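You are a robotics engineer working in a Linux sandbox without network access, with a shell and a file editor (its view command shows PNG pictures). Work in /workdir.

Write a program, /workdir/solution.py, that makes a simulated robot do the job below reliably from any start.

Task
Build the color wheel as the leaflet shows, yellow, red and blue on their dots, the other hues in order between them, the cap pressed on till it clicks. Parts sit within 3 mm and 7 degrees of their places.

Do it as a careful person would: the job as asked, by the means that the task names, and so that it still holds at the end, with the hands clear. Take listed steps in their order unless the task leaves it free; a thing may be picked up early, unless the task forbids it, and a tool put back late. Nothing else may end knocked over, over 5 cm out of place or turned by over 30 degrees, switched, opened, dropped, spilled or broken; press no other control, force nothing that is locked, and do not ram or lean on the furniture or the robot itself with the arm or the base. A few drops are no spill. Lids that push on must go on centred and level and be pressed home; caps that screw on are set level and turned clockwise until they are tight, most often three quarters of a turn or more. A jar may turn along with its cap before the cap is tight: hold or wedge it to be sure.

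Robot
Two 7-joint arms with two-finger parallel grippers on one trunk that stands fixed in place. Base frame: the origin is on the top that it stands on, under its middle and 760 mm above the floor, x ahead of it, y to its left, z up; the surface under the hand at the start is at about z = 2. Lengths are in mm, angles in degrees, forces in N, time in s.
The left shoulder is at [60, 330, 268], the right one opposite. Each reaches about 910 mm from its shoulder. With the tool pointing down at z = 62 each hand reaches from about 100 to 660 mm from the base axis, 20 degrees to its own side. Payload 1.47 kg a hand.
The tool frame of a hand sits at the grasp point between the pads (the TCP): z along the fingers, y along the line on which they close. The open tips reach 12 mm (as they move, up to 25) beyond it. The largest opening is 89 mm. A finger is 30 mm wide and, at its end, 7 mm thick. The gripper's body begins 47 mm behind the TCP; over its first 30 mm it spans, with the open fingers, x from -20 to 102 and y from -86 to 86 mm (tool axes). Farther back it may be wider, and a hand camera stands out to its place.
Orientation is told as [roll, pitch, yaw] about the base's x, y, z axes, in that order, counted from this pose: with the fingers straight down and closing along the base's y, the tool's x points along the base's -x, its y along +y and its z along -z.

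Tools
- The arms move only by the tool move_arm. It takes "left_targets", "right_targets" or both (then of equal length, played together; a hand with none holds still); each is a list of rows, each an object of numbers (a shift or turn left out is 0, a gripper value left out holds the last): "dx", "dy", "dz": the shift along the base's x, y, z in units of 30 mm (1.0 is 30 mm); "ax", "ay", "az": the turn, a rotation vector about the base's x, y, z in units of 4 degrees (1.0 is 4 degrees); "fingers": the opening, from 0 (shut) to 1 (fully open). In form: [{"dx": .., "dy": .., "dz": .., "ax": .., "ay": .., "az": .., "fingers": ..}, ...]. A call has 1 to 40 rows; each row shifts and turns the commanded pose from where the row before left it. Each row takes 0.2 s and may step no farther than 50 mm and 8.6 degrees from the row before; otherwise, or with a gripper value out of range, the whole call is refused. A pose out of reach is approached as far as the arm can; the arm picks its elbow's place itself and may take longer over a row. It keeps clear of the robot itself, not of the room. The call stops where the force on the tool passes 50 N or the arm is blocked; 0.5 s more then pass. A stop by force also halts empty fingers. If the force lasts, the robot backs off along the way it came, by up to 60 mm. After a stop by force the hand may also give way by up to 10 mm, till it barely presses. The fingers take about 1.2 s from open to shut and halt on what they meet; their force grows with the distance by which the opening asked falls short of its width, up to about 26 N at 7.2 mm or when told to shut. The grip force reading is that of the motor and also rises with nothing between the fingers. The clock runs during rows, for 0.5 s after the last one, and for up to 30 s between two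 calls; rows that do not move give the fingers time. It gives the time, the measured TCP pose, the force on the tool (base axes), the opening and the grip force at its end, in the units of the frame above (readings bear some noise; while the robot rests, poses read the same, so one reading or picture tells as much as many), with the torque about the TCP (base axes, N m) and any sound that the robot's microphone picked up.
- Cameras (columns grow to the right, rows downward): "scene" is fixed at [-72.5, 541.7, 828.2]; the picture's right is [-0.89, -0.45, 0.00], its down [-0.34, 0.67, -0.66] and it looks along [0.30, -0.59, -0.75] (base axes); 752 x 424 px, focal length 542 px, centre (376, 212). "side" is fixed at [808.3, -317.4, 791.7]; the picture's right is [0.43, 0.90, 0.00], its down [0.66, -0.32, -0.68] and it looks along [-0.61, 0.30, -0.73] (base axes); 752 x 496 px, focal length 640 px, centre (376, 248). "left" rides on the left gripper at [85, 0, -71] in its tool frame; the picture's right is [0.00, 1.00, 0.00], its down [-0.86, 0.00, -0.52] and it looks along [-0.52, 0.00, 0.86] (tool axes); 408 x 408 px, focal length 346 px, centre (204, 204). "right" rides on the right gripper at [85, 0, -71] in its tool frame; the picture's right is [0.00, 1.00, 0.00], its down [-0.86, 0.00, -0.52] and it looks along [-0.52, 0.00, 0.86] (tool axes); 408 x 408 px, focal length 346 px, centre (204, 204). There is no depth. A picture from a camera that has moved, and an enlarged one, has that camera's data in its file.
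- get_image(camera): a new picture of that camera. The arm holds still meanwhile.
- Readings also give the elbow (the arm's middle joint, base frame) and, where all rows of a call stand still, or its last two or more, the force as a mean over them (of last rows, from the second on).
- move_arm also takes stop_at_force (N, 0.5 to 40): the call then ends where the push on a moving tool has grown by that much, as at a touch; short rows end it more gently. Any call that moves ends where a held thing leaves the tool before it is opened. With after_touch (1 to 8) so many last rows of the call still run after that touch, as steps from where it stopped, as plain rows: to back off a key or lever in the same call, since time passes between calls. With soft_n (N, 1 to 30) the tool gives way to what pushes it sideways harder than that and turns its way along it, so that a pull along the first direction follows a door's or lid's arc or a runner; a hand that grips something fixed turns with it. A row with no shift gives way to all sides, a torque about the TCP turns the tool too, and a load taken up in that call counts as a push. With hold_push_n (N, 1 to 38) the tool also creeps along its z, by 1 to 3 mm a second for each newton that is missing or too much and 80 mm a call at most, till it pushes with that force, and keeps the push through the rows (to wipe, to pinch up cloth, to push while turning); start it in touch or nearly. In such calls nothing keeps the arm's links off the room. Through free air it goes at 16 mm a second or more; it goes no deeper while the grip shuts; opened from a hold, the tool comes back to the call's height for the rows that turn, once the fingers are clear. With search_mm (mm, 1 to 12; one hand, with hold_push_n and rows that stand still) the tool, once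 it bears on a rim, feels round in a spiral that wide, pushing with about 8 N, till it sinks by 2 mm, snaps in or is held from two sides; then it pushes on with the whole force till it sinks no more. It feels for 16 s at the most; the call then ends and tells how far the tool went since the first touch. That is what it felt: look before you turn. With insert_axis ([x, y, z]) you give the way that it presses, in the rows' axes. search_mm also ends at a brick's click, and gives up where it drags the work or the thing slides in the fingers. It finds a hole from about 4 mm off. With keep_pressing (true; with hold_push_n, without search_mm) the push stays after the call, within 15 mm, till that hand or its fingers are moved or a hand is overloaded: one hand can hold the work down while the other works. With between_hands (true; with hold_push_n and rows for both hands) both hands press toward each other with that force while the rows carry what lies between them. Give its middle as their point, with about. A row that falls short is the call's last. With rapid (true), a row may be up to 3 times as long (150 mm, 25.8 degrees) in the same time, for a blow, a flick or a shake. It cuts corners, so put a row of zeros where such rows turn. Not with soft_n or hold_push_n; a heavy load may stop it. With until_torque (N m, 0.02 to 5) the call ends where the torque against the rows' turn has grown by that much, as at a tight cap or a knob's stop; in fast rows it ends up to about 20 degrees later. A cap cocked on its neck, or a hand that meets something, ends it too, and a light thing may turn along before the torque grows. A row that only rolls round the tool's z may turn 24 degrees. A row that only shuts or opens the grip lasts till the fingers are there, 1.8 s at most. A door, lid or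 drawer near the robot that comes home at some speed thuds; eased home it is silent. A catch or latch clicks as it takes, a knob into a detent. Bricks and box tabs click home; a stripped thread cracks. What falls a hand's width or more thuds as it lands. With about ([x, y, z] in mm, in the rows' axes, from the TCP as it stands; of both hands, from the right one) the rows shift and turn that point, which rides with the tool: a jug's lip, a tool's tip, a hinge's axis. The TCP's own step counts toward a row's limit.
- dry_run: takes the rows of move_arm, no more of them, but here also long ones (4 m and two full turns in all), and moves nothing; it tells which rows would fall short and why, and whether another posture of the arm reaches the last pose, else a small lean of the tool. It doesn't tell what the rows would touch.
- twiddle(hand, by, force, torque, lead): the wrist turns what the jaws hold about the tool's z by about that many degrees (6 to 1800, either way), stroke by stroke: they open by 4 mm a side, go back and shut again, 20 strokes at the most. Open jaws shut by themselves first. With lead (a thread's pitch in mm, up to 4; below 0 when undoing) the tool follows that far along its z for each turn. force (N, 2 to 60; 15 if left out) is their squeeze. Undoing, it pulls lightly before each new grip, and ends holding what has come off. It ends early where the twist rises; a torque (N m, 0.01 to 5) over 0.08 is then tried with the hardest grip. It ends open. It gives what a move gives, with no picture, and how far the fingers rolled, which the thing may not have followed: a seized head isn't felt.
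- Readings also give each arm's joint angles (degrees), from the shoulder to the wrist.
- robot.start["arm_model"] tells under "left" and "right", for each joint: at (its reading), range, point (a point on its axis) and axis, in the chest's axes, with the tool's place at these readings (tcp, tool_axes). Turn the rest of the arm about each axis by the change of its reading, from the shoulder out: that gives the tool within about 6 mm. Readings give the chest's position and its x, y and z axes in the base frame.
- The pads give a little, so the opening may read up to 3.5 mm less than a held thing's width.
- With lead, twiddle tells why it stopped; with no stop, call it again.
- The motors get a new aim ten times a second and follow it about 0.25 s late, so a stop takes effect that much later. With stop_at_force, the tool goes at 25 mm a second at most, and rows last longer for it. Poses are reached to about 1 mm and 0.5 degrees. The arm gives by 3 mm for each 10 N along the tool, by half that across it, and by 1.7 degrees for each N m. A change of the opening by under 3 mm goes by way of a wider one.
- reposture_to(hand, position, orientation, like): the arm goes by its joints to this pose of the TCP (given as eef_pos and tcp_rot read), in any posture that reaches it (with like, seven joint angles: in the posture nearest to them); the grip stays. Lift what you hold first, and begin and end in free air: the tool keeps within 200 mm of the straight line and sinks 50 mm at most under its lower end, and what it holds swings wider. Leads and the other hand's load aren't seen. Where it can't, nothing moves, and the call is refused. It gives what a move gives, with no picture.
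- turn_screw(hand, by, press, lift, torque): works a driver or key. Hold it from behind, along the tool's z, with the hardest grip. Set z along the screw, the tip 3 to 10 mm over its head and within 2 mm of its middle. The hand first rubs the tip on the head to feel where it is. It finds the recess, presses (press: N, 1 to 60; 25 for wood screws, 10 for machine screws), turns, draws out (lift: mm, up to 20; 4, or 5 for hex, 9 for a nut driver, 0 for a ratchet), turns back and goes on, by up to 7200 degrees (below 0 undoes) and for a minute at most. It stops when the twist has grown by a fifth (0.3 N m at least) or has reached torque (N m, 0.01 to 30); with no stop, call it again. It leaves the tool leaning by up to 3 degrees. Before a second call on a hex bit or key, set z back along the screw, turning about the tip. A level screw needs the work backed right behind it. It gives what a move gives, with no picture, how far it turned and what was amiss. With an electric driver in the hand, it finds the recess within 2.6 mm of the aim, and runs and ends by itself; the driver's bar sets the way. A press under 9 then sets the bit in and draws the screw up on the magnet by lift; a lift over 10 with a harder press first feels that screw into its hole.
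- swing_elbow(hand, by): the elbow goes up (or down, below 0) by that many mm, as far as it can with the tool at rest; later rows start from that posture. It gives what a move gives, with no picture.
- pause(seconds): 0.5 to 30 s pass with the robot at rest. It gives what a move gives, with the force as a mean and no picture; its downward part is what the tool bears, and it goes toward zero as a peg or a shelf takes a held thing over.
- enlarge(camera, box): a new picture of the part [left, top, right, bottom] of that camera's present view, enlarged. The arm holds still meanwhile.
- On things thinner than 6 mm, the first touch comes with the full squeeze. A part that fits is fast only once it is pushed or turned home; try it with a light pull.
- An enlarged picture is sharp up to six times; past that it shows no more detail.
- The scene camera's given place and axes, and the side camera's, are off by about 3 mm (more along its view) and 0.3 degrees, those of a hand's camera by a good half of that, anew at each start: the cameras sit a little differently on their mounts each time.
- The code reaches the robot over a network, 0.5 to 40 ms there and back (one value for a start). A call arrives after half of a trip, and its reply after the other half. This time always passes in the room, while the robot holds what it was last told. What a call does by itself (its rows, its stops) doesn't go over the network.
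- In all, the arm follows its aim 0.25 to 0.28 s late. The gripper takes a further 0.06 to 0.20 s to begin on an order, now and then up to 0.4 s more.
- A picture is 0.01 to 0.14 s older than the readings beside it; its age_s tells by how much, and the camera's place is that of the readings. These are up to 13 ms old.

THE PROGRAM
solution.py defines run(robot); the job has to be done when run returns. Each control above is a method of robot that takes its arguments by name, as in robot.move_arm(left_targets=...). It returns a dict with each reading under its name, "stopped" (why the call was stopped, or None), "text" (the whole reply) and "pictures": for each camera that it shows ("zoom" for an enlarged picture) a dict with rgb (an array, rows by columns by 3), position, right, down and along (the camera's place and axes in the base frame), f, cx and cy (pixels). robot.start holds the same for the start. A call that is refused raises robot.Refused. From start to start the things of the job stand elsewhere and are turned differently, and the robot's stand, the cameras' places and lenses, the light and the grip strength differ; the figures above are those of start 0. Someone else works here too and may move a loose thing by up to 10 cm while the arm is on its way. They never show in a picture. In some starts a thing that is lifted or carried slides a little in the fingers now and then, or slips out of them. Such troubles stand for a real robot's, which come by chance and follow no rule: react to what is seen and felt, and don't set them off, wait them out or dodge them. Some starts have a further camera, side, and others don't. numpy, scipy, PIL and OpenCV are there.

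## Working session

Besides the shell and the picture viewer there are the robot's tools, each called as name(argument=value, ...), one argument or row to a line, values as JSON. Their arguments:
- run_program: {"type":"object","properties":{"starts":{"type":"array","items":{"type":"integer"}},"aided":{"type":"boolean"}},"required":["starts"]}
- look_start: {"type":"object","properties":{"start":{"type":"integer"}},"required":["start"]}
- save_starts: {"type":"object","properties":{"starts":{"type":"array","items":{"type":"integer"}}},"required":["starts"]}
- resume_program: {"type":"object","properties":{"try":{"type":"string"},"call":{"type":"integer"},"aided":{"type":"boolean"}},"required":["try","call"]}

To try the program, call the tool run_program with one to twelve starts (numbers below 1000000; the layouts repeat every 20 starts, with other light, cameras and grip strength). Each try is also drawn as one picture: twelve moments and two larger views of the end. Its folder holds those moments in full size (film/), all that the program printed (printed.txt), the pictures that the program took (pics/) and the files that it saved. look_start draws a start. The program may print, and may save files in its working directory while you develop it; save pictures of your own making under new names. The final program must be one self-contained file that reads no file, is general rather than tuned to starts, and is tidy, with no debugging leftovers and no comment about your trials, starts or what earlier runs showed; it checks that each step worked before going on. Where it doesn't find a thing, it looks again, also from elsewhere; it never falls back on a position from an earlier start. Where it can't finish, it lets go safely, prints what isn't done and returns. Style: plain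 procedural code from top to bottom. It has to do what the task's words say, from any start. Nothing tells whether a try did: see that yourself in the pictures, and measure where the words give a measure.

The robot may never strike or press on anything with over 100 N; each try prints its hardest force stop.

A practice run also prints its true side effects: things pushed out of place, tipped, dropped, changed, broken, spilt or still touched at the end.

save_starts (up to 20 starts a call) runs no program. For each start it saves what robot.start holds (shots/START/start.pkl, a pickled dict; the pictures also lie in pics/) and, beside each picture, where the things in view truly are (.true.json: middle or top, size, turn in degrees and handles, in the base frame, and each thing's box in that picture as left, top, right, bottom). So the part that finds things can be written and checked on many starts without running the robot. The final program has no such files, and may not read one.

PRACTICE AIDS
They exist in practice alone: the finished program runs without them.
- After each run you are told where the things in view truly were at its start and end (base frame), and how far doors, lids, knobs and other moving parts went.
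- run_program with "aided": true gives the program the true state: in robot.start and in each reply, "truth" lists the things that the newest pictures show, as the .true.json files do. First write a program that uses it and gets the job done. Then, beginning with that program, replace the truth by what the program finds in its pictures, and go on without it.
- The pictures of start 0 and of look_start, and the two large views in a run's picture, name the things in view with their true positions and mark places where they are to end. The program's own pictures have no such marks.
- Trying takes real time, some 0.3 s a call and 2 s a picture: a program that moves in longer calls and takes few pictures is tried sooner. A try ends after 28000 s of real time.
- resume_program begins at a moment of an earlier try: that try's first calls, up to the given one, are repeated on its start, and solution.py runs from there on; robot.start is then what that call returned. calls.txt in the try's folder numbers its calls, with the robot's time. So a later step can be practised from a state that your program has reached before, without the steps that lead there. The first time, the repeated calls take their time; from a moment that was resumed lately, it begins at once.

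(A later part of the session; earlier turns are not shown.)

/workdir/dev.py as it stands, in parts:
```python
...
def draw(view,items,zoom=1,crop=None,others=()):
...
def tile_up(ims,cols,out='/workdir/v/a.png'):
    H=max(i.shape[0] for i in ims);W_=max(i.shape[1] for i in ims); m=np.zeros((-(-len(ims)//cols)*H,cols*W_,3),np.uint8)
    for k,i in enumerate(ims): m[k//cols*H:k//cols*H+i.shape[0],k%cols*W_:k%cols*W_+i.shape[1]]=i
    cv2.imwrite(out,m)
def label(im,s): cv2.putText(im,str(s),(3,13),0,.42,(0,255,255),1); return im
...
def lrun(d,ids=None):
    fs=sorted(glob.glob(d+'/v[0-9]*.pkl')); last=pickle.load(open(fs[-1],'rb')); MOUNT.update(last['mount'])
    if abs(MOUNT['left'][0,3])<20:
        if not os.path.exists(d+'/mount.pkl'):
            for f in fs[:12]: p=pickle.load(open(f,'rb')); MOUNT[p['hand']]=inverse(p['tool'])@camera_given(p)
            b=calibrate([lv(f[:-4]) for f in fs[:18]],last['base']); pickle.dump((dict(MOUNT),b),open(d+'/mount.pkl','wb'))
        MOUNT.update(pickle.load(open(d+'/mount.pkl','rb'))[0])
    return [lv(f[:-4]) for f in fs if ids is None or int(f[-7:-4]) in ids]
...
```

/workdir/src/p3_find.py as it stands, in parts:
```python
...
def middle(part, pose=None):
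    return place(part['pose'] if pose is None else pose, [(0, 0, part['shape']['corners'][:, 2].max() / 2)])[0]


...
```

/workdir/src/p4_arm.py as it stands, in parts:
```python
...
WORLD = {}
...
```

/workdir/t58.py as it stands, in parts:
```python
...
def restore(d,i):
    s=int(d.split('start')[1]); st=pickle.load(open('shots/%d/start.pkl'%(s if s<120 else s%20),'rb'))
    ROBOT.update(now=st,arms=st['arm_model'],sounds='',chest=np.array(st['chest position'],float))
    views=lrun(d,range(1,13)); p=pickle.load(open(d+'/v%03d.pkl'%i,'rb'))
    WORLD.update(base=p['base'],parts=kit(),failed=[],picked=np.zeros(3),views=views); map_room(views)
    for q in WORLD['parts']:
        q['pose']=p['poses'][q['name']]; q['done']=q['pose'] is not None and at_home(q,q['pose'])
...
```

run_program(
  starts=[158,9,17,4],
  aided=true,
)

```text
start 158: the program ran to its end; ended at 765 s after 467 calls; force stops 0; side effects: none; picture: runs/041_start158/film.png
truly, at the start (base frame, mm): color wheel base middle [222.0, -6.0, 34.0], turned 158.0 degrees; yellow tile middle [267.0, 265.0, 23.0], turned -90.0 degrees; amber tile middle [320.0, 201.0, 21.0], turned -15.0 degrees; orange tile middle [209.0, 320.0, 23.0], turned 90.0 degrees; vermilion tile middle [325.0, 375.0, 21.0], turned -80.0 degrees; red tile middle [202.0, 181.0, 23.0], turned -100.0 degrees; magenta tile middle [325.0, 320.0, 21.0], turned -105.0 degrees; violet tile middle [181.0, 416.0, 19.0], turned -7.0 degrees; indigo tile middle [267.0, 320.0, 21.0], turned -98.0 degrees; blue tile middle [325.0, 265.0, 23.0], turned 80.0 degrees; teal tile middle [167.0, 241.0, 17.0], turned -89.0 degrees; green tile middle [267.0, 210.0, 23.0], turned 90.0 degrees; lime tile middle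 [267.0, 375.0, 21.0], turned 80.0 degrees; yellow center piece middle [265.0, -213.0, 23.0], turned -90.0 degrees; red center piece middle [323.0, -213.0, 23.0], turned -90.0 degrees; blue center piece middle [207.0, -213.0, 23.0], turned -90.0 degrees
truly, at the end (base frame, mm): color wheel base middle [226.0, -5.0, 34.0], turned 158.0 degrees; yellow tile middle [260.0, 267.0, 23.0], turned -90.0 degrees; amber tile middle [320.0, 201.0, 21.0], turned -15.0 degrees; orange tile middle [209.0, 320.0, 23.0], turned 90.0 degrees; vermilion tile middle [325.0, 375.0, 21.0], turned -80.0 degrees; red tile middle [202.0, 181.0, 23.0], turned -100.0 degrees; magenta tile middle [325.0, 320.0, 21.0], turned -105.0 degrees; violet tile middle [181.0, 416.0, 19.0], turned -7.0 degrees; indigo tile middle [267.0, 320.0, 21.0], turned -98.0 degrees; blue tile middle [292.0, 5.0, 33.0], turned -82.0 degrees; teal tile middle [167.0, 241.0, 17.0], turned -90.0 degrees; green tile middle [267.0, 210.0, 23.0], turned 90.0 degrees; lime tile middle [267.0, 375.0, 21.0], turned 80.0 degrees; yellow center piece middle [265.0, -213.0, 23.0], turned -90.0 degrees; red center piece middle [323.0, -213.0, 23.0], turned -90.0 degrees; blue center piece middle [207.0, -213.0, 23.0], turned -90.0 degrees
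Not done: blue center piece, red center piece, yellow center piece, red tile, yellow tile, green tile, violet tile, orange tile, lime tile, teal tile, indigo tile, magenta tile, vermilion tile, amber tile.

start 9: the program ran to its end; ended at 802 s after 470 calls; force stops 0; side effects: none; picture: runs/041_start9/film.png
truly, at the start (base frame, mm): color wheel base middle [240.0, -69.0, 34.0], turned -179.0 degrees; yellow tile middle [267.0, 165.0, 23.0], turned -90.0 degrees; amber tile middle [333.0, 95.0, 21.0], turned 25.0 degrees; orange tile middle [209.0, 220.0, 23.0], turned 90.0 degrees; vermilion tile middle [325.0, 275.0, 21.0], turned -80.0 degrees; red tile middle [209.0, 110.0, 23.0], turned -105.0 degrees; magenta tile middle [325.0, 220.0, 21.0], turned -105.0 degrees; violet tile middle [213.0, 294.0, 23.0], turned 175.0 degrees; indigo tile middle [267.0, 220.0, 21.0], turned -98.0 degrees; blue tile middle [325.0, 165.0, 23.0], turned 80.0 degrees; teal tile middle [209.0, 165.0, 21.0], turned -80.0 degrees; green tile middle [267.0, 110.0, 23.0], turned 90.0 degrees; lime tile middle [267.0, 275.0, 21.0], turned 80.0 degrees; yellow center piece middle [265.0, -290.0, 23.0], turned -94.0 degrees; red center piece middle [322.0, -294.0, 23.0], turned -94.0 degrees; blue center piece middle [179.0, -274.0, 23.0], turned -150.0 degrees
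truly, at the end (base frame, mm): color wheel base middle [240.0, -63.0, 34.0], turned -179.0 degrees; yellow tile middle [267.0, 165.0, 23.0], turned -90.0 degrees; amber tile middle [333.0, 95.0, 21.0], turned 25.0 degrees; orange tile middle [209.0, 220.0, 23.0], turned 90.0 degrees; vermilion tile middle [325.0, 275.0, 21.0], turned -80.0 degrees; red tile middle [209.0, 110.0, 23.0], turned -105.0 degrees; magenta tile middle [325.0, 220.0, 21.0], turned -105.0 degrees; violet tile middle [213.0, 294.0, 23.0], turned 175.0 degrees; indigo tile middle [267.0, 220.0, 21.0], turned -98.0 degrees; blue tile middle [298.0, -29.0, 33.0], turned -60.0 degrees; teal tile middle [209.0, 165.0, 21.0], turned -80.0 degrees; green tile middle [267.0, 110.0, 23.0], turned 90.0 degrees; lime tile middle [267.0, 275.0, 21.0], turned 80.0 degrees; yellow center piece middle [264.0, -290.0, 23.0], turned -94.0 degrees; red center piece middle [322.0, -294.0, 23.0], turned -94.0 degrees; blue center piece middle [178.0, -274.0, 23.0], turned -150.0 degrees
Not done: blue center piece, red center piece, yellow center piece, red tile, yellow tile, green tile, violet tile, orange tile, lime tile, teal tile, indigo tile, magenta tile, vermilion tile, amber tile, pointer, cap.

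start 17: the program ran to its end; ended at 1268 s after 718 calls; force stops 0; side effects: none; picture: runs/041_start17/film.png
truly, at the start (base frame, mm): color wheel base middle [268.0, -194.0, 35.0], turned -89.0 degrees; yellow tile middle [267.0, 65.0, 23.0], turned -90.0 degrees; amber tile middle [363.0, -31.0, 18.0], turned -107.0 degrees; orange tile middle [209.0, 120.0, 23.0], turned 90.0 degrees; vermilion tile middle [331.0, 192.0, 21.0], turned -96.0 degrees; red tile middle [185.0, -35.0, 17.0], turned -81.0 degrees; magenta tile middle [342.0, 125.0, 21.0], turned 96.0 degrees; violet tile middle [162.0, 182.0, 18.0], turned 75.0 degrees; indigo tile middle [267.0, 120.0, 21.0], turned -98.0 degrees; blue tile middle [325.0, 65.0, 23.0], turned 80.0 degrees; teal tile middle [208.0, 23.0, 21.0], turned -9.0 degrees; green tile middle [290.0, -28.0, 20.0], turned 33.0 degrees; lime tile middle [267.0, 175.0, 21.0], turned 80.0 degrees; yellow center piece middle [268.0, -346.0, 20.0], turned -88.0 degrees; red center piece middle [316.0, -435.0, 23.0], turned 179.0 degrees; blue center piece middle [207.0, -413.0, 23.0], turned -90.0 degrees
truly, at the end (base frame, mm): color wheel base middle [268.0, -194.0, 35.0], turned -89.0 degrees; yellow tile middle [267.0, 66.0, 23.0], turned -90.0 degrees; amber tile middle [363.0, -31.0, 18.0], turned -107.0 degrees; orange tile middle [209.0, 121.0, 23.0], turned 90.0 degrees; vermilion tile middle [331.0, 192.0, 21.0], turned -96.0 degrees; red tile middle [185.0, -35.0, 17.0], turned -80.0 degrees; magenta tile middle [342.0, 125.0, 21.0], turned 96.0 degrees; violet tile middle [162.0, 182.0, 18.0], turned 75.0 degrees; indigo tile middle [267.0, 121.0, 21.0], turned -98.0 degrees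; blue tile middle [234.0, -136.0, 32.0], turned 31.0 degrees; teal tile middle [207.0, 53.0, 21.0], turned -4.0 degrees; green tile middle [290.0, -28.0, 20.0], turned 33.0 degrees; lime tile middle [267.0, 176.0, 21.0], turned 80.0 degrees; yellow center piece middle [268.0, -346.0, 20.0], turned -88.0 degrees; red center piece middle [316.0, -435.0, 23.0], turned 179.0 degrees; blue center piece middle [207.0, -413.0, 23.0], turned -90.0 degrees
Not done: blue center piece, red center piece, yellow center piece, red tile, yellow tile, green tile, violet tile, orange tile, lime tile, teal tile, indigo tile, magenta tile, vermilion tile, amber tile, collar, pointer, cap.

start 4: the program ran to its end; ended at 686 s after 444 calls; force stops 0; side effects: none; picture: runs/041_start4/film.png
truly, at the start (base frame, mm): color wheel base middle [266.0, -88.0, 35.0], turned -92.0 degrees; yellow tile middle [267.0, 166.0, 23.0], turned -90.0 degrees; amber tile middle [325.0, 111.0, 21.0], turned -98.0 degrees; orange tile middle [209.0, 221.0, 23.0], turned 90.0 degrees; vermilion tile middle [329.0, 295.0, 21.0], turned -5.0 degrees; red tile middle [216.0, 72.0, 20.0], turned -97.0 degrees; magenta tile middle [325.0, 221.0, 21.0], turned -105.0 degrees; violet tile middle [209.0, 276.0, 23.0], turned -90.0 degrees; indigo tile middle [267.0, 221.0, 21.0], turned -98.0 degrees; blue tile middle [325.0, 165.0, 23.0], turned 80.0 degrees; teal tile middle [209.0, 165.0, 21.0], turned -80.0 degrees; green tile middle [267.0, 111.0, 23.0], turned 90.0 degrees; lime tile middle [267.0, 314.0, 18.0], turned 139.0 degrees; yellow center piece middle [257.0, -354.0, 23.0], turned -88.0 degrees; red center piece middle [320.0, -307.0, 23.0], turned -93.0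 degrees; blue center piece middle [191.0, -284.0, 23.0], turned -90.0 degrees
truly, at the end (base frame, mm): color wheel base middle [260.0, -88.0, 35.0], turned -92.0 degrees; yellow tile middle [267.0, 166.0, 23.0], turned -90.0 degrees; amber tile middle [325.0, 111.0, 21.0], turned -98.0 degrees; orange tile middle [209.0, 221.0, 23.0], turned 90.0 degrees; vermilion tile middle [329.0, 295.0, 21.0], turned -5.0 degrees; red tile middle [216.0, 72.0, 20.0], turned -97.0 degrees; magenta tile middle [325.0, 221.0, 21.0], turned -105.0 degrees; violet tile middle [209.0, 276.0, 23.0], turned -90.0 degrees; indigo tile middle [267.0, 221.0, 21.0], turned -98.0 degrees; blue tile middle [228.0, -29.0, 33.0], turned 29.0 degrees; teal tile middle [209.0, 165.0, 21.0], turned -80.0 degrees; green tile middle [267.0, 111.0, 23.0], turned 90.0 degrees; lime tile middle [267.0, 314.0, 18.0], turned 139.0 degrees; yellow center piece middle [257.0, -354.0, 23.0], turned -88.0 degrees; red center piece middle [320.0, -307.0, 23.0], turned -93.0 degrees; blue center piece middle [191.0, -284.0, 23.0], turned -90.0 degrees
Not done: blue center piece, red center piece, yellow center piece, red tile, yellow tile, green tile, violet tile, orange tile, lime tile, teal tile, indigo tile, magenta tile, vermilion tile, amber tile.
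```

```bash
cd /workdir; for s in 158 9 17 4; do echo == $s; awk '/RIGBIAS/{p=1} p' runs/041_start$s/log.txt | grep -v " look \| travel \|weight\|support\|base_in_place True\|take_hold True\|install DONE" | sed 's/ s\[[0-9 ]*\]//; s/  */ /g' | cut -c1-125 | head -75; done
```

```text
== 158
[123 208] RIGBIAS 2.4
[125 212] lower high 16.6 off [ 0.7 -0.2 0.2] F[-0.2 0.8 0. ] 
[127 214] lower high 16.4 off [0.4 0.1 0.1] F[-0.2 -0.5 0.2] 
[129 217] lower high 16.4 off [0.5 1. 0.1] F[ 0.5 -0.2 0.3] 
[132 223] lower high -1.4 off [-1.8 -1.7 -0.3] F[-1.7 -1.2 4.5] 
[132 223] onto_pin True high -1.4 
[142 239] stands_home False 0.35 pointer v[33, 34] [0.8 0.3] 
[151 252] follow_base [225.6 -5.7 1.3] y-112.3 t1.2 0.88 
[157 260] stands_home True 0.71 pointer v[38, 39] [0.2 0.2] 
[157 260] plan pointer right lean 1 pitch 0 c[ 0. 0. 11.] rest None 
[170 278] held v41 True w22.4 n62 moved [-0.3 0.2 0.2 0.1 0.3 0.2] off [ 0.1 0.6 37.1 -0.1 0.2 -0.1]
[174 281] held v43 True w22.4 n62 moved [-0.4 -0. 0.2 0.3 0.3 0. ] off [ 1. 0. 23.3 0. 0.2 -0. ]
[176 283] held v44 True w22.4 n62 moved [-0.3 0. 0.2 0.2 0.2 -0. ] off [-0.3 -0.1 23.1 -0.2 0.5 -0. ]
[176 283] RIGBIAS -2.6
[178 287] lower high 16.6 off [-1.5 0.2 -0. ] F[-0.6 0.2 1.4] 
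[181 292] lower high -0.3 off [ 0.7 0.2 -0. ] F[-0.5 -4.1 2.2] 
[181 292] onto_pin True high -0.3 
[191 307] stands_home True 0.71 pointer v[45, 46] [1.3 0.6] 
[191 307] plan pointer right lean 1 pitch 0 c[ 0. 0. 11.] rest None 
[204 325] held v48 True w22.1 n62 moved [-0.3 -0.1 0.4 0.1 0.3 -0. ] off [ 0.3 1.2 37.1 0. 0.3 0.1]
[205 325] base_in_place False 0.91 [-2.1 0.7 -0.4 0.1 -0.1 0.7]
[218 346] follow_base [226.5 -4.2 1.4] y-111.7 t1.3 0.92 
[225 355] held v53 True w22.1 n62 moved [-0.3 0. 0.2 0.1 0.2 -0. ] off [ 0.4 1.3 37.1 -0.2 0.3 -0. ]
[229 358] held v55 True w22.1 n62 moved [-0.3 -0. 0.2 0.1 0.2 -0. ] off [-0.2 -0.1 23.3 -0. 0.1 0.4]
[229 358] RIGBIAS 1.8
[232 364] lower high -1.0 off [ 0.5 -0.1 0.4] F[1.4 1.7 1.3] 
[232 364] onto_pin True high -1.0 
[242 379] stands_home True 0.76 pointer v[56, 57] [1. 0.1] 
[248 387] inspect cap 0.58 [ 314.8 -279.9 10.2] y-17.7 t0.0 mid [ 314.8 -279.9 17.8] v[58, 59] (3.5s)
[254 415] inspect cap 0.58 [ 314.9 -279.7 10. ] y-24.7 t0.1 mid [ 314.9 -279.7 17.6] v[60, 61] (3.6s)
[267 438] inspect cap 0.37 [ 343. -585.6 2.1] y-6.8 t0.1 mid [ 343. -585.6 9.7] v[64, 65] (2.1s)
[267 438] inspect cap 0.37 [ 343. -585.6 2.1] y-6.8 t0.1 mid [ 343. -585.6 9.7] v[64, 65] (4.2s)
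[281 463] inspect cap 0.28 [434.4 448. 3.1] y-5.3 t0.0 mid [434.4 448. 10.6] v[68, 69] (2.0s)
[281 463] inspect cap 0.28 [434.4 448. 3.1] y-5.3 t0.0 mid [434.4 448. 10.6] v[68, 69] (4.1s)
[281 463] locate cap 294.2 mm 1.2 deg (30.0s)
[281 463] plan cap right lean 15 pitch 15 c[-9. 0. 13.] rest None 
[296 488] held v71 True w16.1 n2 moved [-0.2 -0.8 -0.5 -0.6 -0. 0.9] off [ -1.6 0.9 27.4 -0.4 0.1 119. ]
[300 491] held v73 True w16.1 n2 moved [ 0. 0. 0. -0.4 0.1 -0.1] off [ 0.7 -0. 11.9 -0.6 -0.2 119.8]
[301 494] lower high 0.8 off [ 0.3 0.3 -0.2] F[-0.1 -0.5 3.7] 
[301 494] onto_pin True high 0.8 
[311 507] stands_home True 0.62 cap v[74, 75] [0.8 0. ] 
[311 507] best_touch left [225.8 -4.7 100.4] lean 0 
[320 526] feel short 5.3 F[ 1.1 -0.1 1.4] 
[320 526] touch_top left ('[225.8 -4.4 101.7] y-165.0 t179.8', array([ 1.1, -0.1, 1.4])) 
[321 528] ! move_arm stopped in row 6 (left hand): the force on the tool changed by as much as was asked; the commanded pose 
[321 528] press True F[-0.6 1.4 0.8] z100.4 
[323 530] press_cap ' snap' 
[330 540] stands_home True 0.69 cap v[76, 77] [0.5 0.1] 
[337 549] inspect blue tile 0.90 [325.2 265.4 10.3] y169.8 t0.1 mid [325.2 265.4 22.8] v[78, 79] true [325.0, 265.0, 23.0] y1
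[337 549] locate blue tile 262.8 mm 161.5 deg 
[337 549] plan blue tile left lean 15 pitch 15 c[12. 0. 21.] rest None 
[350 567] held v81 True w12.0 n2 moved [ 0.1 0.4 -0.3 0.1 0.1 0.2] off [ 71.9 252. 67.4 1.5 -0.9 161.3]
[353 572] held v82 True w12.0 n2 moved [ 0.1 0.1 -0.2 -0. 0. -0.1] off [ 70. 253.7 1.8 1.5 -1. 161.9]
[355 574] lower high 10.4 off [-0.4 -0.2 -0. ] F[-0.2 0.2 0.7] 
[358 578] put_aside [325.4 266.1 10.3] y170.3 t0.2 
[365 590] inspect blue tile 0.87 [324.9 266.1 10.1] y170.3 t0.1 mid [324.9 266.1 22.6] v[83, 84] true [325.0, 266.0, 23.0] y1
[365 590] locate blue tile 263.4 mm 162.0 deg 
[365 590] RIG r 272.43118682475864
[365 590] best_touch left [324.6 266.1 61.1] lean 15 (1.5s)
[370 604] feel short 2.4 F[0. 0. 0.3] 
[370 604] touch_top left ('[325.1 266.1 59.4] y-105.0 t165.0', array([0. , 0. , 0.3])) (1.6s)
[371 607] dragged None [ 0.8 -0.3 0.1] [283.9 276.3 52.8] y-105.0 t165.0
[386 630] inspect blue tile 0.90 [325. 266.2 10.2] y170.4 t0.0 mid [325. 266.2 22.7] v[87, 88] true [325.0, 266.0, 23.0] y171
[386 630] inspect blue tile 0.90 [325. 266.2 10.2] y170.4 t0.0 mid [325. 266.2 22.7] v[87, 88] true [325.0, 266.0, 23.0] y171
[386 630] locate blue tile 263.6 mm 162.1 deg (1.1s)
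[386 630] RIG r 272.4336183194561
[386 630] best_touch left [324.7 266.3 61.1] lean 15 (1.2s)
[391 643] feel short 2.3 F[ 0.2 -0.1 0.8] 
[391 643] touch_top left ('[325.1 266.9 59.4] y-105.0 t165.0', array([ 0.2, -0.1, 0.8])) (1.3s)
[392 646] dragged None [-0.1 1.1 0.3] [283.2 276.6 49.8] y-105.0 t165.0
[407 669] inspect blue tile 0.85 [325. 266. 10.1] y170.3 t0.1 mid [325. 266. 22.6] v[91, 92] true [325.0, 266.0, 23.0] y171.0
[407 669] inspect blue tile 0.85 [325. 266. 10.1] y170.3 t0.1 mid [325. 266. 22.6] v[91, 92] true [325.0, 266.0, 23.0] y171.0
[407 669] locate blue tile 263.4 mm 161.9 deg 
[407 669] RIG r 272.5322950428904
[407 669] best_touch left [324.7 266.1 61. ] lean 15 (1.4s)
== 9
[124 197] RIGBIAS 2.4
[127 203] lower high -0.1 off [-0.7 -0.4 -0.1] F[1.9 0.5 2.8] 
[127 203] onto_pin True high -0.1 
[137 219] stands_home True 0.64 pointer v[34, 35] [0.9 1.2] 
[137 219] plan pointer left lean 1 pitch 0 c[ 0. 0. 11.] rest None 
[148 238] feel short 1.6 F[0.6 0.1 0.1] 
[155 245] held v37 True w22.1 n62 moved [-1.7 0.6 1. 0.7 -0.6 2.2] off [-2. 0.4 36.7 0.5 0.7 -2.3]
[159 248] held v39 True w22.1 n62 moved [ 0. 0. 0. 0. -0. -0.] off [ 0.4 -0.7 22.3 0.1 -0.3 0.4]
[161 250] held v40 True w22.1 n2 moved [ 0. -0. 0. 0.1 -0. 0. ] off [ 0.7 -0.4 23.3 -0.2 0.1 -0.2]
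[161 250] RIGBIAS -2.6
[164 256] lower high -1.3 off [-0.3 0.7 -0.1] F[-1.1 -0.9 2.7] 
[164 256] onto_pin True high -1.3 
[174 270] stands_home True 0.83 pointer v[41, 42] [1.4 0.1] 
[174 270] plan pointer left lean 1 pitch 0 c[ 0. 0. 11.] rest None 
[187 288] held v44 True w22.1 n2 moved [-0.3 -0.2 0.1 0. 0.2 0.1] off [-0.4 0.8 37.8 0.1 -0.2 -0.2]
[188 288] base_in_place False 0.95 [-1.5 0.7 0. -0. 0.1 -0. ]
[201 304] follow_base [240.6 -67.9 1.3] y-89.2 t1.2 0.94 
[208 314] held v49 True w22.1 n2 moved [-0.2 -0. 0.2 0. 0.2 0. ] off [-0.2 1.1 37.2 0.1 -0.1 0.1]
[212 316] held v51 True w22.1 n62 moved [-0.1 0. 0.1 0.1 0.1 0. ] off [-1. -0.1 23.3 0.1 -0.1 -0.4]
[214 318] held v52 True w22.1 n2 moved [-0.1 0. 0.1 0.2 0.1 -0. ] off [ 0.2 -0.1 22.3 0.1 0.1 0.1]
[214 318] RIGBIAS 1.8
[217 323] lower high 11.6 off [3.9 0.6 0.1] F[-0.4 0.1 2.3] 
[219 326] lower high 10.9 off [ 0.9 0.1 -0.1] F[ 0.8 -0.1 1.1] 
[221 330] lower high 10.9 off [-0.7 -0.6 -0.1] F[ 0.1 -1.1 1.3] 
[223 333] lower high 11.5 off [ 1.8 -0.3 0. ] F[-1. 0.6 0.6] 
[225 336] lower high 10.9 off [-1.4 -0. -0.1] F[-1.8 -1.3 1.4] 
[227 340] lower high 11.6 off [ 0.7 -0.3 -0.1] F[0.4 0.2 1.6] 
[227 340] peck False 
[228 350] ! move_arm stopped in row 5 (left hand): it sank and bears again, or is held from two sides; the commanded pose is 
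[228 350] onto_pin True high 1.5 
[238 364] stands_home False 0.22 pointer v[53, 54] [0.1 0.1] 
[262 388] follow_base [240.6 -62.9 1.5] y-89.4 t1.2 0.89 (1.9s)
[268 396] stands_home False 0.22 pointer v[63, 64] [0.2 0. ] 
[274 404] inspect pointer 0.64 [247.6 -84.5 30.6] y73.0 t88.2 mid [252.8 -86. 30.7] v[65, 66] (9.4s)
[289 455] inspect pointer 0.27 [ 232.4 -471.3 9.3] y7.4 t5.6 mid [ 232.7 -471.8 14.7] v[69, 70] (5.3s)
[289 455] inspect pointer 0.27 [ 232.4 -471.3 9.3] y7.4 t5.6 mid [ 232.7 -471.8 14.7] v[69, 70] (10.5s)
[303 489] inspect pointer 0.34 [333.2 459.6 1.7] y175.7 t0.4 mid [333.2 459.6 7.1] v[73, 74] (8.4s)
[303 489] inspect pointer 0.34 [333.2 459.6 1.7] y175.7 t0.4 mid [333.2 459.6 7.1] v[73, 74] (16.8s)
[303 489] locate pointer 29.1 mm 89.3 deg (50.2s)
[303 489] plan NONE (7.9s)
[303 489] best_touch left [252.8 -86. 66.4] lean 0 (1.6s)
[309 518] feel short 3.4 F[-0.1 -0.1 0.1] 
[309 518] touch_top left ('[252.9 -86.3 65.8] y45.0 t179.6', array([-0.1, -0.1, 0.1])) (1.7s)
[310 521] dragged None [0.6 0.3 0.8] [280.7 -85.7 64.1] y45.1 t179.5
[319 531] inspect pointer 0.74 [263.2 -91. 20.3] y89.2 t0.0 mid [263.2 -91. 25.7] v[75, 76] (5.9s)
[319 531] locate pointer 46.3 mm 1.4 deg (5.9s)
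[319 531] plan NONE (6.0s)
[319 531] best_touch left [263.2 -91. 56.1] lean 0 (1.9s)
[324 558] feel short 4.0 F[0.3 0.2 0.1] 
[324 558] touch_top left ('[263.4 -91.5 56.1] y150.0 t179.9', array([0.3, 0.2, 0.1])) (1.9s)
[325 560] dragged None [0.4 1.7 1.8] [292.1 -91.2 55.4] y150.1 t179.9
[332 572] RIGFAIL rig time
[342 586] inspect blue tile 0.89 [325.1 165.3 10.4] y170.4 t0.0 mid [325.1 165.3 22.9] v[78, 79] true [325.0, 165.0, 23.0] y1
[342 586] locate blue tile 196.1 mm 139.7 deg 
[342 586] plan blue tile left lean 15 pitch 15 c[12. 0. 21.] rest None 
[355 604] held v81 True w12.1 n2 moved [ 0.2 -0.1 -0.1 0.4 0.1 0.2] off [124. 152.7 64.2 1.6 -0.6 139.4]
[358 609] held v82 True w12.1 n2 moved [ 0.1 0.2 -0.1 0.1 -0. -0.2] off [121.7 153.8 -0.6 1.6 -0.4 139.8]
[360 611] lower high 10.4 off [-0.7 -0.1 0. ] F[-0.1 0.1 0.6] 
[363 615] put_aside [325.1 165.6 10.4] y170.4 t0.3 
[370 627] inspect blue tile 0.92 [325.1 165.8 10.3] y170.4 t0.0 mid [325.1 165.8 22.8] v[83, 84] true [325.0, 165.0, 23.0] y1
[370 627] locate blue tile 196.7 mm 139.8 deg 
[370 627] RIG r 311.7291669010893
[370 627] best_touch left [325. 166.1 61.3] lean 15 (1.7s)
[375 642] feel short 2.4 F[-0.4 0. -0.2] 
[375 642] touch_top left ('[326.3 166.2 59.7] y-165.4 t165.0', array([-0.4, 0. , -0.2])) (1.7s)
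[376 645] dragged None [-0.2 -0.5 0.7] [291.8 190.1 46.8] y-165.4 t165.1
[391 667] inspect blue tile 0.89 [325.2 165.6 10.6] y170.4 t0.0 mid [325.2 165.6 23.1] v[87, 88] true [325.0, 165.0, 23.0] y1
[391 667] inspect blue tile 0.89 [325.2 165.6 10.6] y170.4 t0.0 mid [325.2 165.6 23.1] v[87, 88] true [325.0, 165.0, 23.0] y1
[391 667] locate blue tile 196.5 mm 139.8 deg (1.1s)
[391 667] RIG r 311.91353341986525
[391 667] best_touch left [325.1 165.9 61.5] lean 15 (1.4s)
[396 681] feel short 2.1 F[-0.1 -1.2 0.7] 
[396 681] touch_top left ('[326.1 165.2 59.6] y-164.8 t165.0', array([-0.1, -1.2, 0.7])) (1.5s)
[397 684] dragged None [-0.3 0. 0.1] [291.4 189.9 47. ] y-164.8 t165.0
[412 706] inspect blue tile 0.91 [325.1 165.7 10.3] y170.4 t0.0 mid [325.1 165.7 22.8] v[91, 92] true [325.0, 165.0, 23.0] y1
== 17
== 4
[128 204] RIGBIAS 2.4
[130 206] lower high 18.2 off [ 0.2 -1.2 0.3] F[-0.2 -1.1 0.6] 
[133 212] lower high -0.1 off [ 1.4 0. -0.1] F[ 0. -1.7 5.4] 
[133 212] onto_pin True high -0.1 
[143 229] stands_home True 0.80 pointer v[34, 35] [2.2 0.1] 
[143 229] plan pointer right lean 0 pitch 0 c[ 0. 0. 11.] rest None 
[156 245] held v37 True w22.0 n2 moved [-0.1 -0.5 -0.4 -0.2 -0.1 0.5] off [-0.5 0.5 37.3 -0.2 0.1 -0.6]
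[157 245] base_in_place False 0.91 [-2.9 -0.1 0.1 0.1 0. 0.1]
[170 265] follow_base [262.9 -87.7 2. ] y-1.6 t0.1 0.93 
[177 274] held v42 True w22.0 n2 moved [ 0. 0. -0. -0.3 -0. -0. ] off [-0.2 0.2 36.7 -0.5 0.2 0. ]
[181 277] held v44 True w22.0 n2 moved [ 0. -0. 0. -0.4 -0.1 0. ] off [-0. -0. 22.7 -0.1 0.3 -0. ]
[181 277] RIGBIAS -2.6
[183 280] lower high 18.0 off [-0.3 -0.1 -0. ] F[-0.3 0.3 0.3] 
[186 285] lower high -0.3 off [-1.1 -0.2 0.4] F[0.5 0.4 1.2] 
[186 285] onto_pin True high -0.3 
[196 299] stands_home True 0.78 pointer v[45, 46] [1.7 0.5] 
[196 299] plan pointer right lean 0 pitch 0 c[ 0. 0. 11.] rest None 
[209 318] held v48 True w22.2 n2 moved [-0.1 0.8 -0.2 -0.1 -0. -0. ] off [-0.3 -0.4 37.1 -0.1 0.1 -0. ]
[210 318] base_in_place False 0.91 [-3.1 -0.6 0. -0. 0.1 0. ]
[223 336] follow_base [259.7 -88.6 1.9] y-1.5 t0.1 0.93 
[230 346] held v53 True w22.2 n2 moved [ 0. 0. 0. -0. 0. -0.] off [ 0.1 0.3 36.7 0.1 0. 0. ]
[234 348] held v55 True w22.2 n2 moved [ 0. 0. 0. -0.1 -0. -0. ] off [-0.4 -0.6 23. 0. 0.1 -0. ]
[236 349] held v56 True w22.2 n2 moved [-0. -0. -0. -0. -0. -0.] off [-0.3 -0.5 23.1 -0. 0.1 -0. ]
[236 349] RIGBIAS 1.8
[238 352] lower high 18.2 off [-0.1 0.1 -0. ] F[ 0. -0.1 0.8] 
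[240 354] lower high 17.9 off [-0.2 0.3 -0. ] F[-0.5 0.4 -0.3] 
[243 360] lower high 0.5 off [-0.9 0.8 -0. ] F[-1.3 -2.4 4.4] 
[243 360] onto_pin True high 0.5 
[253 374] stands_home True 0.86 pointer v[57, 58] [1. 0.1] 
[259 384] inspect cap 0.84 [ 300.5 -383.7 10. ] y4.2 t0.0 mid [ 300.5 -383.7 17.6] v[59, 60] 
[259 384] locate cap 302.1 mm 0.0 deg 
[259 384] plan cap right lean 15 pitch 15 c[ 3. 0. 13.] rest None 
[273 403] held v62 True w16.0 n2 moved [-0.2 0.5 -0.5 -0. 0.1 0.1] off [ 0.3 -0.6 27. 0.1 -0.1 44.9]
[277 405] held v64 True w16.0 n2 moved [ 0. -0. -0.1 -0.1 0. 0. ] off [-0.7 0.3 11.5 0. -0.1 45. ]
[279 406] held v65 True w16.0 n2 moved [ 0. 0. -0. -0. 0. 0.] off [ 0.2 -0.4 11.6 0. -0.2 45. ]
[280 409] lower high 1.8 off [ 0.4 -0.2 -0. ] F[ 0.2 -0.5 1.5] 
[280 409] onto_pin True high 1.8 
[290 425] stands_home True 0.81 cap v[66, 67] [1.3 0. ] 
[290 425] best_touch right [260.8 -88.2 101.3] lean 0 
[295 437] feel short 5.2 F[0.3 0. 0.6] 
[295 437] touch_top right ('[261.2 -88. 102.5] y134.9 t179.9', array([0.3, 0. , 0.6])) 
[296 439] ! move_arm stopped in row 7 (right hand): the force on the tool changed by as much as was asked; the commanded pose
[296 439] press True F[ 0.3 -0.5 0.8] z101.2 
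[298 442] press_cap ' snap' 
[305 451] stands_home True 0.89 cap v[68, 69] [0.4 0. ] 
[314 464] inspect blue tile 0.92 [324.9 165.6 10. ] y170.1 t0.0 mid [324.9 165.6 22.5] v[70, 71] true [325.0, 165.0, 23.0] y1
[314 464] locate blue tile 217.5 mm 51.7 deg 
[314 464] plan blue tile left lean 15 pitch 15 c[12. 0. 21.] rest None 
[327 481] held v73 True w12.5 n2 moved [ 0. 0.2 -0.3 0.6 0.1 0.5] off [ 125.2 -178.1 66.4 -0.1 -0.2 51.2]
[330 485] held v74 True w12.5 n2 moved [ 0. 0.1 -0.1 -0.5 -0.1 -0.5] off [ 126.5 -177.6 1.2 0.2 0.1 52.3]
[332 486] held v75 True w12.5 n2 moved [ 0.1 -0.1 -0.1 -0.3 -0. -0.1] off [ 124.7 -177.3 -0.6 0.4 0.4 51.9]
[334 489] lower high 10.1 off [-0.8 0.5 0. ] F[0.5 0.5 0.2] 
[337 493] put_aside [325.6 164.5 10.2] y170.3 t0.5 
[344 505] inspect blue tile 0.92 [325.3 165.1 10.3] y170.3 t0.0 mid [325.3 165.1 22.8] v[76, 77] true [325.0, 165.0, 23.0] y1
[344 505] locate blue tile 217.2 mm 51.9 deg 
[344 505] RIG r 312.2784598753249
[344 505] best_touch left [325.3 165.3 61.2] lean 15 (1.8s)
[349 520] feel short 2.4 F[0.4 0. 0.5] 
[349 520] touch_top left ('[324.7 165.3 59.6] y-165.1 t165.0', array([0.4, 0. , 0.5])) (1.9s)
[350 523] dragged None [-0.2 0.7 0.3] [290.2 190.6 45.9] y-165.1 t165.0
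[365 546] inspect blue tile 0.90 [325.1 165. 10. ] y170.4 t0.1 mid [325.1 165. 22.5] v[80, 81] true [325.0, 165.0, 23.0] y170
[365 546] inspect blue tile 0.90 [325.1 165. 10. ] y170.4 t0.1 mid [325.1 165. 22.5] v[80, 81] true [325.0, 165.0, 23.0] y170
[365 546] locate blue tile 217.1 mm 51.9 deg (1.2s)
[365 546] RIG r 312.14052715198875
[365 546] best_touch left [325. 165.3 61. ] lean 15 (1.8s)
[370 561] feel short 2.3 F[-0.4 -0.1 0. ] 
[370 561] touch_top left ('[325. 165. 59.3] y-165.1 t165.0', array([-0.4, -0.1, 0. ])) (1.8s)
[371 564] dragged None [-0.1 -0.4 -0.4] [290.8 190. 46.1] y-165.0 t165.0
[386 588] inspect blue tile 0.91 [325.3 165.2 10.1] y170.4 t0.0 mid [325.3 165.2 22.6] v[84, 85] true [325.0, 165.0, 23.0] y1
[386 588] inspect blue tile 0.91 [325.3 165.2 10.1] y170.4 t0.0 mid [325.3 165.2 22.6] v[84, 85] true [325.0, 165.0, 23.0] y1
[386 588] locate blue tile 217.4 mm 52.0 deg (1.2s)
[386 588] RIG r 312.1699607126276
[386 588] best_touch left [325.2 165.5 61.1] lean 15 (1.7s)
[391 602] feel short 2.4 F[ 0. -0.2 0.7] 
[391 602] touch_top left ('[325.9 165.1 59.5] y-165.1 t164.9', array([ 0. , -0.2, 0.7])) (1.8s)
```

```bash
cd /workdir && grep -v " look \| travel \|weight\|base_in_place True\|take_hold True\|install DONE" runs/041_start17/log.txt | sed 's/ s\[[0-9 ]*\]//; s/  */ /g' | cut -c1-135 | uniq -w 60 | head -40; echo; grep -v " look \| travel \|weight\|base_in_place True\|take_hold True" runs/040_start17/log.txt | sed 's/ s\[[0-9 ]*\]//; s/  */ /g' | cut -c1-135 | uniq -w 60 | head -22; diff <(sed -n '/^def touch_top/,/^def swivel/p' src_bak12/p7_job.py) /dev/null | cut -c3-
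```

```text
[43 57] map_room trays ['[ 266.2 -472.2 10. ] y0.2 t0.0', '[267.1 93. 10. ] y0.1 t0.0'] (2.0s)
[66 93] calibrate [ 267.8 -193.8 2.2] y0.9 t0.1 share 0.89 L [ 84.4 -0.4 -70. ] R [ 86.6 1.6 -69.6] 
[66 93] balance {'left': [1.07, 0.98, 0.94], 'right': [1.01, 1.0, 0.99]} 
[66 93] map_room trays ['[ 267.1 -472.7 10. ] y0.0 t0.0', '[266.9 93. 10. ] y0.0 t0.0'] (2.2s)
[66 93] note_parts missing [] (32.3s)
[72 132] inspect collar 0.50 [ 171.4 -550.6 10.2] y76.5 t90.0 mid [ 159.9 -547.8 10.2] v[19, 20] (6.5s)
[78 160] inspect collar 0.56 [ 171.5 -550.7 10.3] y63.5 t90.2 mid [ 160. -547.8 10.3] v[21, 22] (4.6s)
[90 188] inspect collar 0.51 [ 171.4 -550.7 10.2] y76.3 t89.9 mid [ 159.9 -547.8 10.3] v[25, 26] (3.4s)
[96 202] inspect collar 0.19 [ 109. -433.6 2.3] y-4.6 t0.0 mid [ 109. -433.6 14.1] v[27, 28] (4.0s)
[96 202] locate collar 371.2 mm 89.8 deg (35.2s)
[96 202] plan collar right lean 45 pitch 45 c[-14. 0. 20.] rest None (1.5s)
[97 209] ! refused reposture_to it found no way there; nothing moved [ 152. -546. 99.] [-103. -39. 0. 180. 59. 56. -132.]
[102 217] ! refused reposture_to it found no way there; nothing moved [ 190. -498. 117.] [ -92. -45. 0. 178. 45. 66. -132.]
[102 217] take_hold False w23.5 
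[110 229] inspect collar 0.58 [ 171.7 -550.7 11.1] y88.6 t92.1 mid [ 160.2 -548. 10.6] v[29, 30] (5.8s)
[116 253] inspect collar 0.55 [ 171.5 -550.6 10.4] y-99.6 t90.4 mid [ 160. -547.9 10.3] v[31, 32] (7.0s)
[128 284] inspect collar 0.57 [ 171.7 -550.8 10.8] y63.7 t91.6 mid [ 160.2 -548.1 10.5] v[35, 36] (5.8s)
[134 300] inspect collar 0.18 [ 96.6 -440.6 2.5] y20.4 t3.1 mid [ 97.2 -440.7 14.3] v[37, 38] (7.4s)
[134 300] locate collar 371.4 mm 88.0 deg (39.7s)
[134 300] plan collar right lean 28 pitch 60 c[15. 0. 18.] rest None (2.1s)
[138 313] support 0.56 v[39] [ 148.3 -545.2 7.5] y-45.7 t88.2 
[144 324] hover NONE gap [array([-11.9]), array([-3.9]), array([4.1])] 
[148 331] held v40 True w15.5 n42 moved [ 1.8 0.1 1.1 -0. -0.7 0.1] off [ -0.7 198.5 67.4 -90.6 50.3 90.8]
[151 336] held v41 True w15.5 n2 moved [ 0. 0.1 -0.1 -0.2 -0.1 -0.4] off [ -0.4 196.2 3.7 -90.2 49.3 92.1]
[153 337] held v42 True w15.5 n2 moved [-0. -0.1 -0. 0.1 -0.1 0.1] off [ -1. 197.6 3.9 -89.9 49.7 91.7]
[155 340] lower high 9.9 off [-9.9 -0.1 0. ] F[-0.2 -0.3 0. ] 
[158 344] put_aside [263.6 4.4 18.4] y86.2 t88.2 (1.2s)
[165 356] inspect collar 0.71 [263.9 3.8 18.4] y-153.2 t88.8 mid [257.8 13.9 18.7] v[43, 44] (3.1s)
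[165 356] locate collar 197.8 mm 88.8 deg (3.1s)
[165 356] plan collar right lean 47 pitch 45 c[-14. 0. 20.] rest None (2.7s)
[169 366] support 0.82 v[45] [251.6 24.2 18.3] y78.4 t91.2 
[179 382] held v46 True w15.6 n2 moved [-0.2 -0.2 -0.3 0.1 -0. 0.1] off [ -0.5 -0.1 60.8 0.1 -0.2 -45.2]
[183 384] held v48 True w15.6 n2 moved [ 0. -0.1 -0. 0. -0. 0.2] off [ -0.3 0.5 46.5 0.1 0.2 -44.8]
[184 386] lower high 26.1 off [-0.5 0.5 0.1] F[ 0.9 -0.3 0.8] 
[184 386] onto_pin True high 26.1 
[194 402] stands_home False 0.25 collar v[49, 50] [0.2 0. ] 
[203 414] follow_base [ 267.8 -193.7 2.1] y0.9 t0.1 0.90 
[209 423] stands_home False 0.20 collar v[54, 55] [0.2 0. ] 
[215 433] inspect collar 0.30 [ 278.4 -193. 23.8] y-4.8 t0.0 mid [ 278.4 -193. 35.6] v[56, 57] (1.8s)
[221 455] inspect collar 0.17 [ 144.1 -587.7 1.4] y3.0 t0.0 mid [ 144.1 -587.7 13.2] v[58, 59] (5.1s)

[43 57] map_room trays ['[ 266.9 -472.1 10. ] y0.6 t0.0', '[267.3 92.9 10. ] y0.2 t0.0'] (1.8s)
[66 91] calibrate [ 267.9 -193.7 2.3] y0.9 t0.1 share 0.88 L [ 84.2 -0.6 -70.3] R [ 86.3 1.7 -69.9] 
[66 91] balance {'left': [1.07, 0.98, 0.94], 'right': [1.01, 1.0, 0.99]} 
[66 91] map_room trays ['[ 267.1 -472.6 10. ] y0.1 t0.0', '[267.1 93.1 10. ] y0.1 t0.0'] (1.7s)
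[66 91] note_parts missing [] (30.6s)
[72 130] inspect collar 0.56 [ 148.3 -545. 10.2] y55.2 t89.7 mid [ 159.8 -547.8 10.3] v[19, 20] (4.5s)
[78 153] inspect collar 0.57 [ 171.7 -550.8 10.3] y72.3 t90.3 mid [ 160.2 -548. 10.3] v[21, 22] (4.5s)
[84 167] inspect collar 0.18 [ 108.3 -432.5 1.4] y0.5 t0.0 mid [ 108.3 -432.5 13.2] v[23, 24] (4.7s)
[96 197] inspect collar 0.58 [ 171.6 -550.7 10.4] y75.6 t90.3 mid [ 160.1 -547.9 10.3] v[27, 28] (5.0s)
[96 197] locate collar 371.4 mm 89.8 deg (32.6s)
[96 197] plan collar right lean 45 pitch 45 c[-14. 0. 20.] rest None (1.5s)
[97 205] ! refused reposture_to it found no way there; nothing moved [ 152. -546. 99.] [-103. -38. 0. 180. 59. 56. -132.]
[102 212] ! refused reposture_to it found no way there; nothing moved [ 190. -498. 117.] [ -92. -44. 0. 178. 44. 66. -132.]
[102 212] take_hold False w23.5 
[110 224] inspect collar 0.57 [ 171.7 -550.8 10.7] y87.0 t91.4 mid [ 160.2 -548.1 10.5] v[29, 30] (5.3s)
[116 248] inspect collar 0.57 [ 148.2 -545.2 10.2] y48.5 t88.0 mid [ 159.7 -547.9 10.6] v[31, 32] (4.7s)
[122 262] inspect collar 0.16 [ 163. -441.3 15. ] y-15.9 t98.9 mid [ 151.3 -441.2 13.2] v[33, 34] (5.0s)
[134 291] inspect collar 0.46 [ 171.6 -550.8 10.5] y74.3 t90.6 mid [ 160.2 -548. 10.4] v[37, 38] (3.7s)
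[134 291] locate collar 371.6 mm 88.7 deg (32.5s)
[134 291] plan collar right lean 29 pitch 60 c[15. 0. 18.] rest None (1.9s)
[138 300] support 0.49 v[39] [ 148.4 -545.1 7.8] y46.0 t88.5 
[144 310] take_hold False w0.0 
33d0
def touch_top(part):
    """Sets the shut fingertips of the handier hand on top of a part. Gives that hand, or None."""
    top = place(part['pose'], part['shape']['corners'])[:, 2].max()
    poses = shift(*middle(part)[:2], top + fingertip(0)) @ np.concatenate([TURNS @ turn(y=lean) @ DOWN for lean in (0, 12, -12)])
    costs = {hand: ease(hand, poses, 0, obstacles(part), -1) for hand in SIDES}
    hand = min(SIDES, key=lambda hand: costs[hand].min())
    goal = poses[costs[hand].argmin()]
    make_room(hand)
    set_fingers(hand, 0)
    if not (np.isfinite(costs[hand].min()) and travel(hand, shift(z=40) @ goal)):
        return None
    feel(hand, shift(z=-4) @ goal, 3)
    return hand


def press_cap(part):
    hand = touch_top(part)
    if hand:
        press(hand, (10, 16, 22, 28))
        let_go(hand, part)


def draw_out(part):
    """Drags a part that cannot be gripped some way toward free ground."""
    way, hand = way_out(part), touch_top(part)
    if hand:
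        start = tool(hand)[:2, 3]
        drive(hand, [shift(*way) @ tool(hand)], 3, rest=0, hold_push_n=3)
        part['pose'] = shift(*tool(hand)[:2, 3] - start) @ part['pose']
        let_go(hand, part)


def swivel(hand, part):
```

```bash
cd /workdir && cat > t71.py <<'E'
from t58 import *
d='runs/041_start17'; restore(d,49); part=WORLD['parts'][-3]; home=WORLD['base']@part['home']; ims=[]
for v in lrun(d,[46,48,49,50,56,57]):
    p=v['p']; pose=p['tool']@p['held'] if p['held'] is not None else home
    ims.append(label(draw(v,[(part['shape'],pose)],crop=(middle(part,pose)+(0,0,8),50,330)),v['name'][-4:]))
tile_up(ims,3)
E
OMP_NUM_THREADS=1 python t71.py; grep -v " look \| travel \|weight\|base_in_place True\|take_hold True\|install DONE" runs/041_start17/log.txt | sed 's/ s\[[0-9 ]*\]//; s/  */ /g' | cut -c1-135 | uniq -w 60 | sed -n '41,70p' | awk '$5>0.3 || $3!="inspect"'; for d in runs/0[2-4]*_start*; do [ -f $d/log.txt ] && awk -v d=$d '/plan collar/{p=1; s=s" lean"$7"/"$9} /plan cap|plan pointer/{p=0} p&&/ onto_pin /{s=s" "$4" "$6; if($6>3)h=1} p&&/stands_home/&&/collar/{s=s" home:"$4} END{if(h)print d,s}' $d/log.txt; done | cut -c1-200
```

```text
[242 501] follow_base [ 267.9 -193.8 2.1] y0.9 t0.1 0.91 
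[282 551] note_parts missing ['collar'] (36.9s)
[282 551] resurvey (39.4s)
[567 1053] RIGFAIL the collar was not found
[576 1070] inspect blue tile 0.93 [325.2 65.5 10.1] y170.1 t0.0 mid [325.2 65.5 22.6] v[155, 156] true [325.0, 65.0, 23.0] y170.0 t0 
[576 1070] locate blue tile 221.8 mm 49.1 deg 
[576 1070] plan blue tile left lean 0 pitch 0 c[ 0. 0. 20.] rest None 
[580 1077] support 0.91 v[157] [325.2 65.5 10.1] y170.0 t0.0 
[589 1089] held v158 True w12.7 n2 moved [-0.1 0.5 -0. -0. -0. 0.1] off [ 125.4 -182.9 65.4 -0.1 -0.1 49. ]
[592 1094] held v159 True w12.7 n2 moved [-0. -0. 0.1 0. -0.1 -0. ] off [ 125.3 -182.3 0.2 0. -0. 49. ]
[594 1096] lower high 10.0 off [-0.5 -0.2 0. ] F[0.1 0.2 1. ] 
[597 1100] put_aside [325.9 65.1 10. ] y169.9 t0.1 
[604 1107] inspect blue tile 0.91 [325.4 64.9 10. ] y170.0 t0.0 mid [325.4 64.9 22.5] v[160, 161] true [325.0, 65.0, 23.0] y170.0 t0 
[604 1107] locate blue tile 221.3 mm 49.0 deg 
[604 1107] RIG r 375.05406505107436
[604 1107] best_touch right [325.4 64.9 60. ] lean 0 (1.8s)
[613 1129] feel short 3.1 F[ 0.5 -0.8 0.4] 
[613 1129] touch_top right ('[325.6 64.7 59.2] y-60.2 t179.9', array([ 0.5, -0.8, 0.4])) (1.9s)
[614 1132] dragged None [-0.4 0.7 0.1] [297.4 93.7 52. ] y-60.1 t179.9
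[629 1148] inspect blue tile 0.88 [325.7 65.2 10.1] y169.9 t0.1 mid [325.7 65.2 22.6] v[164, 165] true [325.0, 65.0, 23.0] y170.0 t0 
[629 1148] locate blue tile 221.7 mm 48.9 deg (1.2s)
[629 1148] RIG r 375.07543644932696
[629 1148] best_touch right [325.7 65.2 60.1] lean 0 (1.8s)
[634 1160] feel short 3.1 F[-0.2 -0.1 0.8] 
[634 1160] touch_top right ('[325.5 64.7 59.2] y-59.8 t180.0', array([-0.2, -0.1, 0.8])) (1.9s)
[635 1163] dragged None [-1.1 0. -0.4] [298.2 93.4 52.3] y-59.9 t179.9
runs/037_start156  lean30/30 False 43.1 True 0.9 home:True
runs/037_start177  lean45/45 lean8/90 lean46/45 False 25.6 True -2.1 home:False home:True
runs/041_start17  lean45/45 lean28/60 lean47/45 True 26.1 home:False home:False
```

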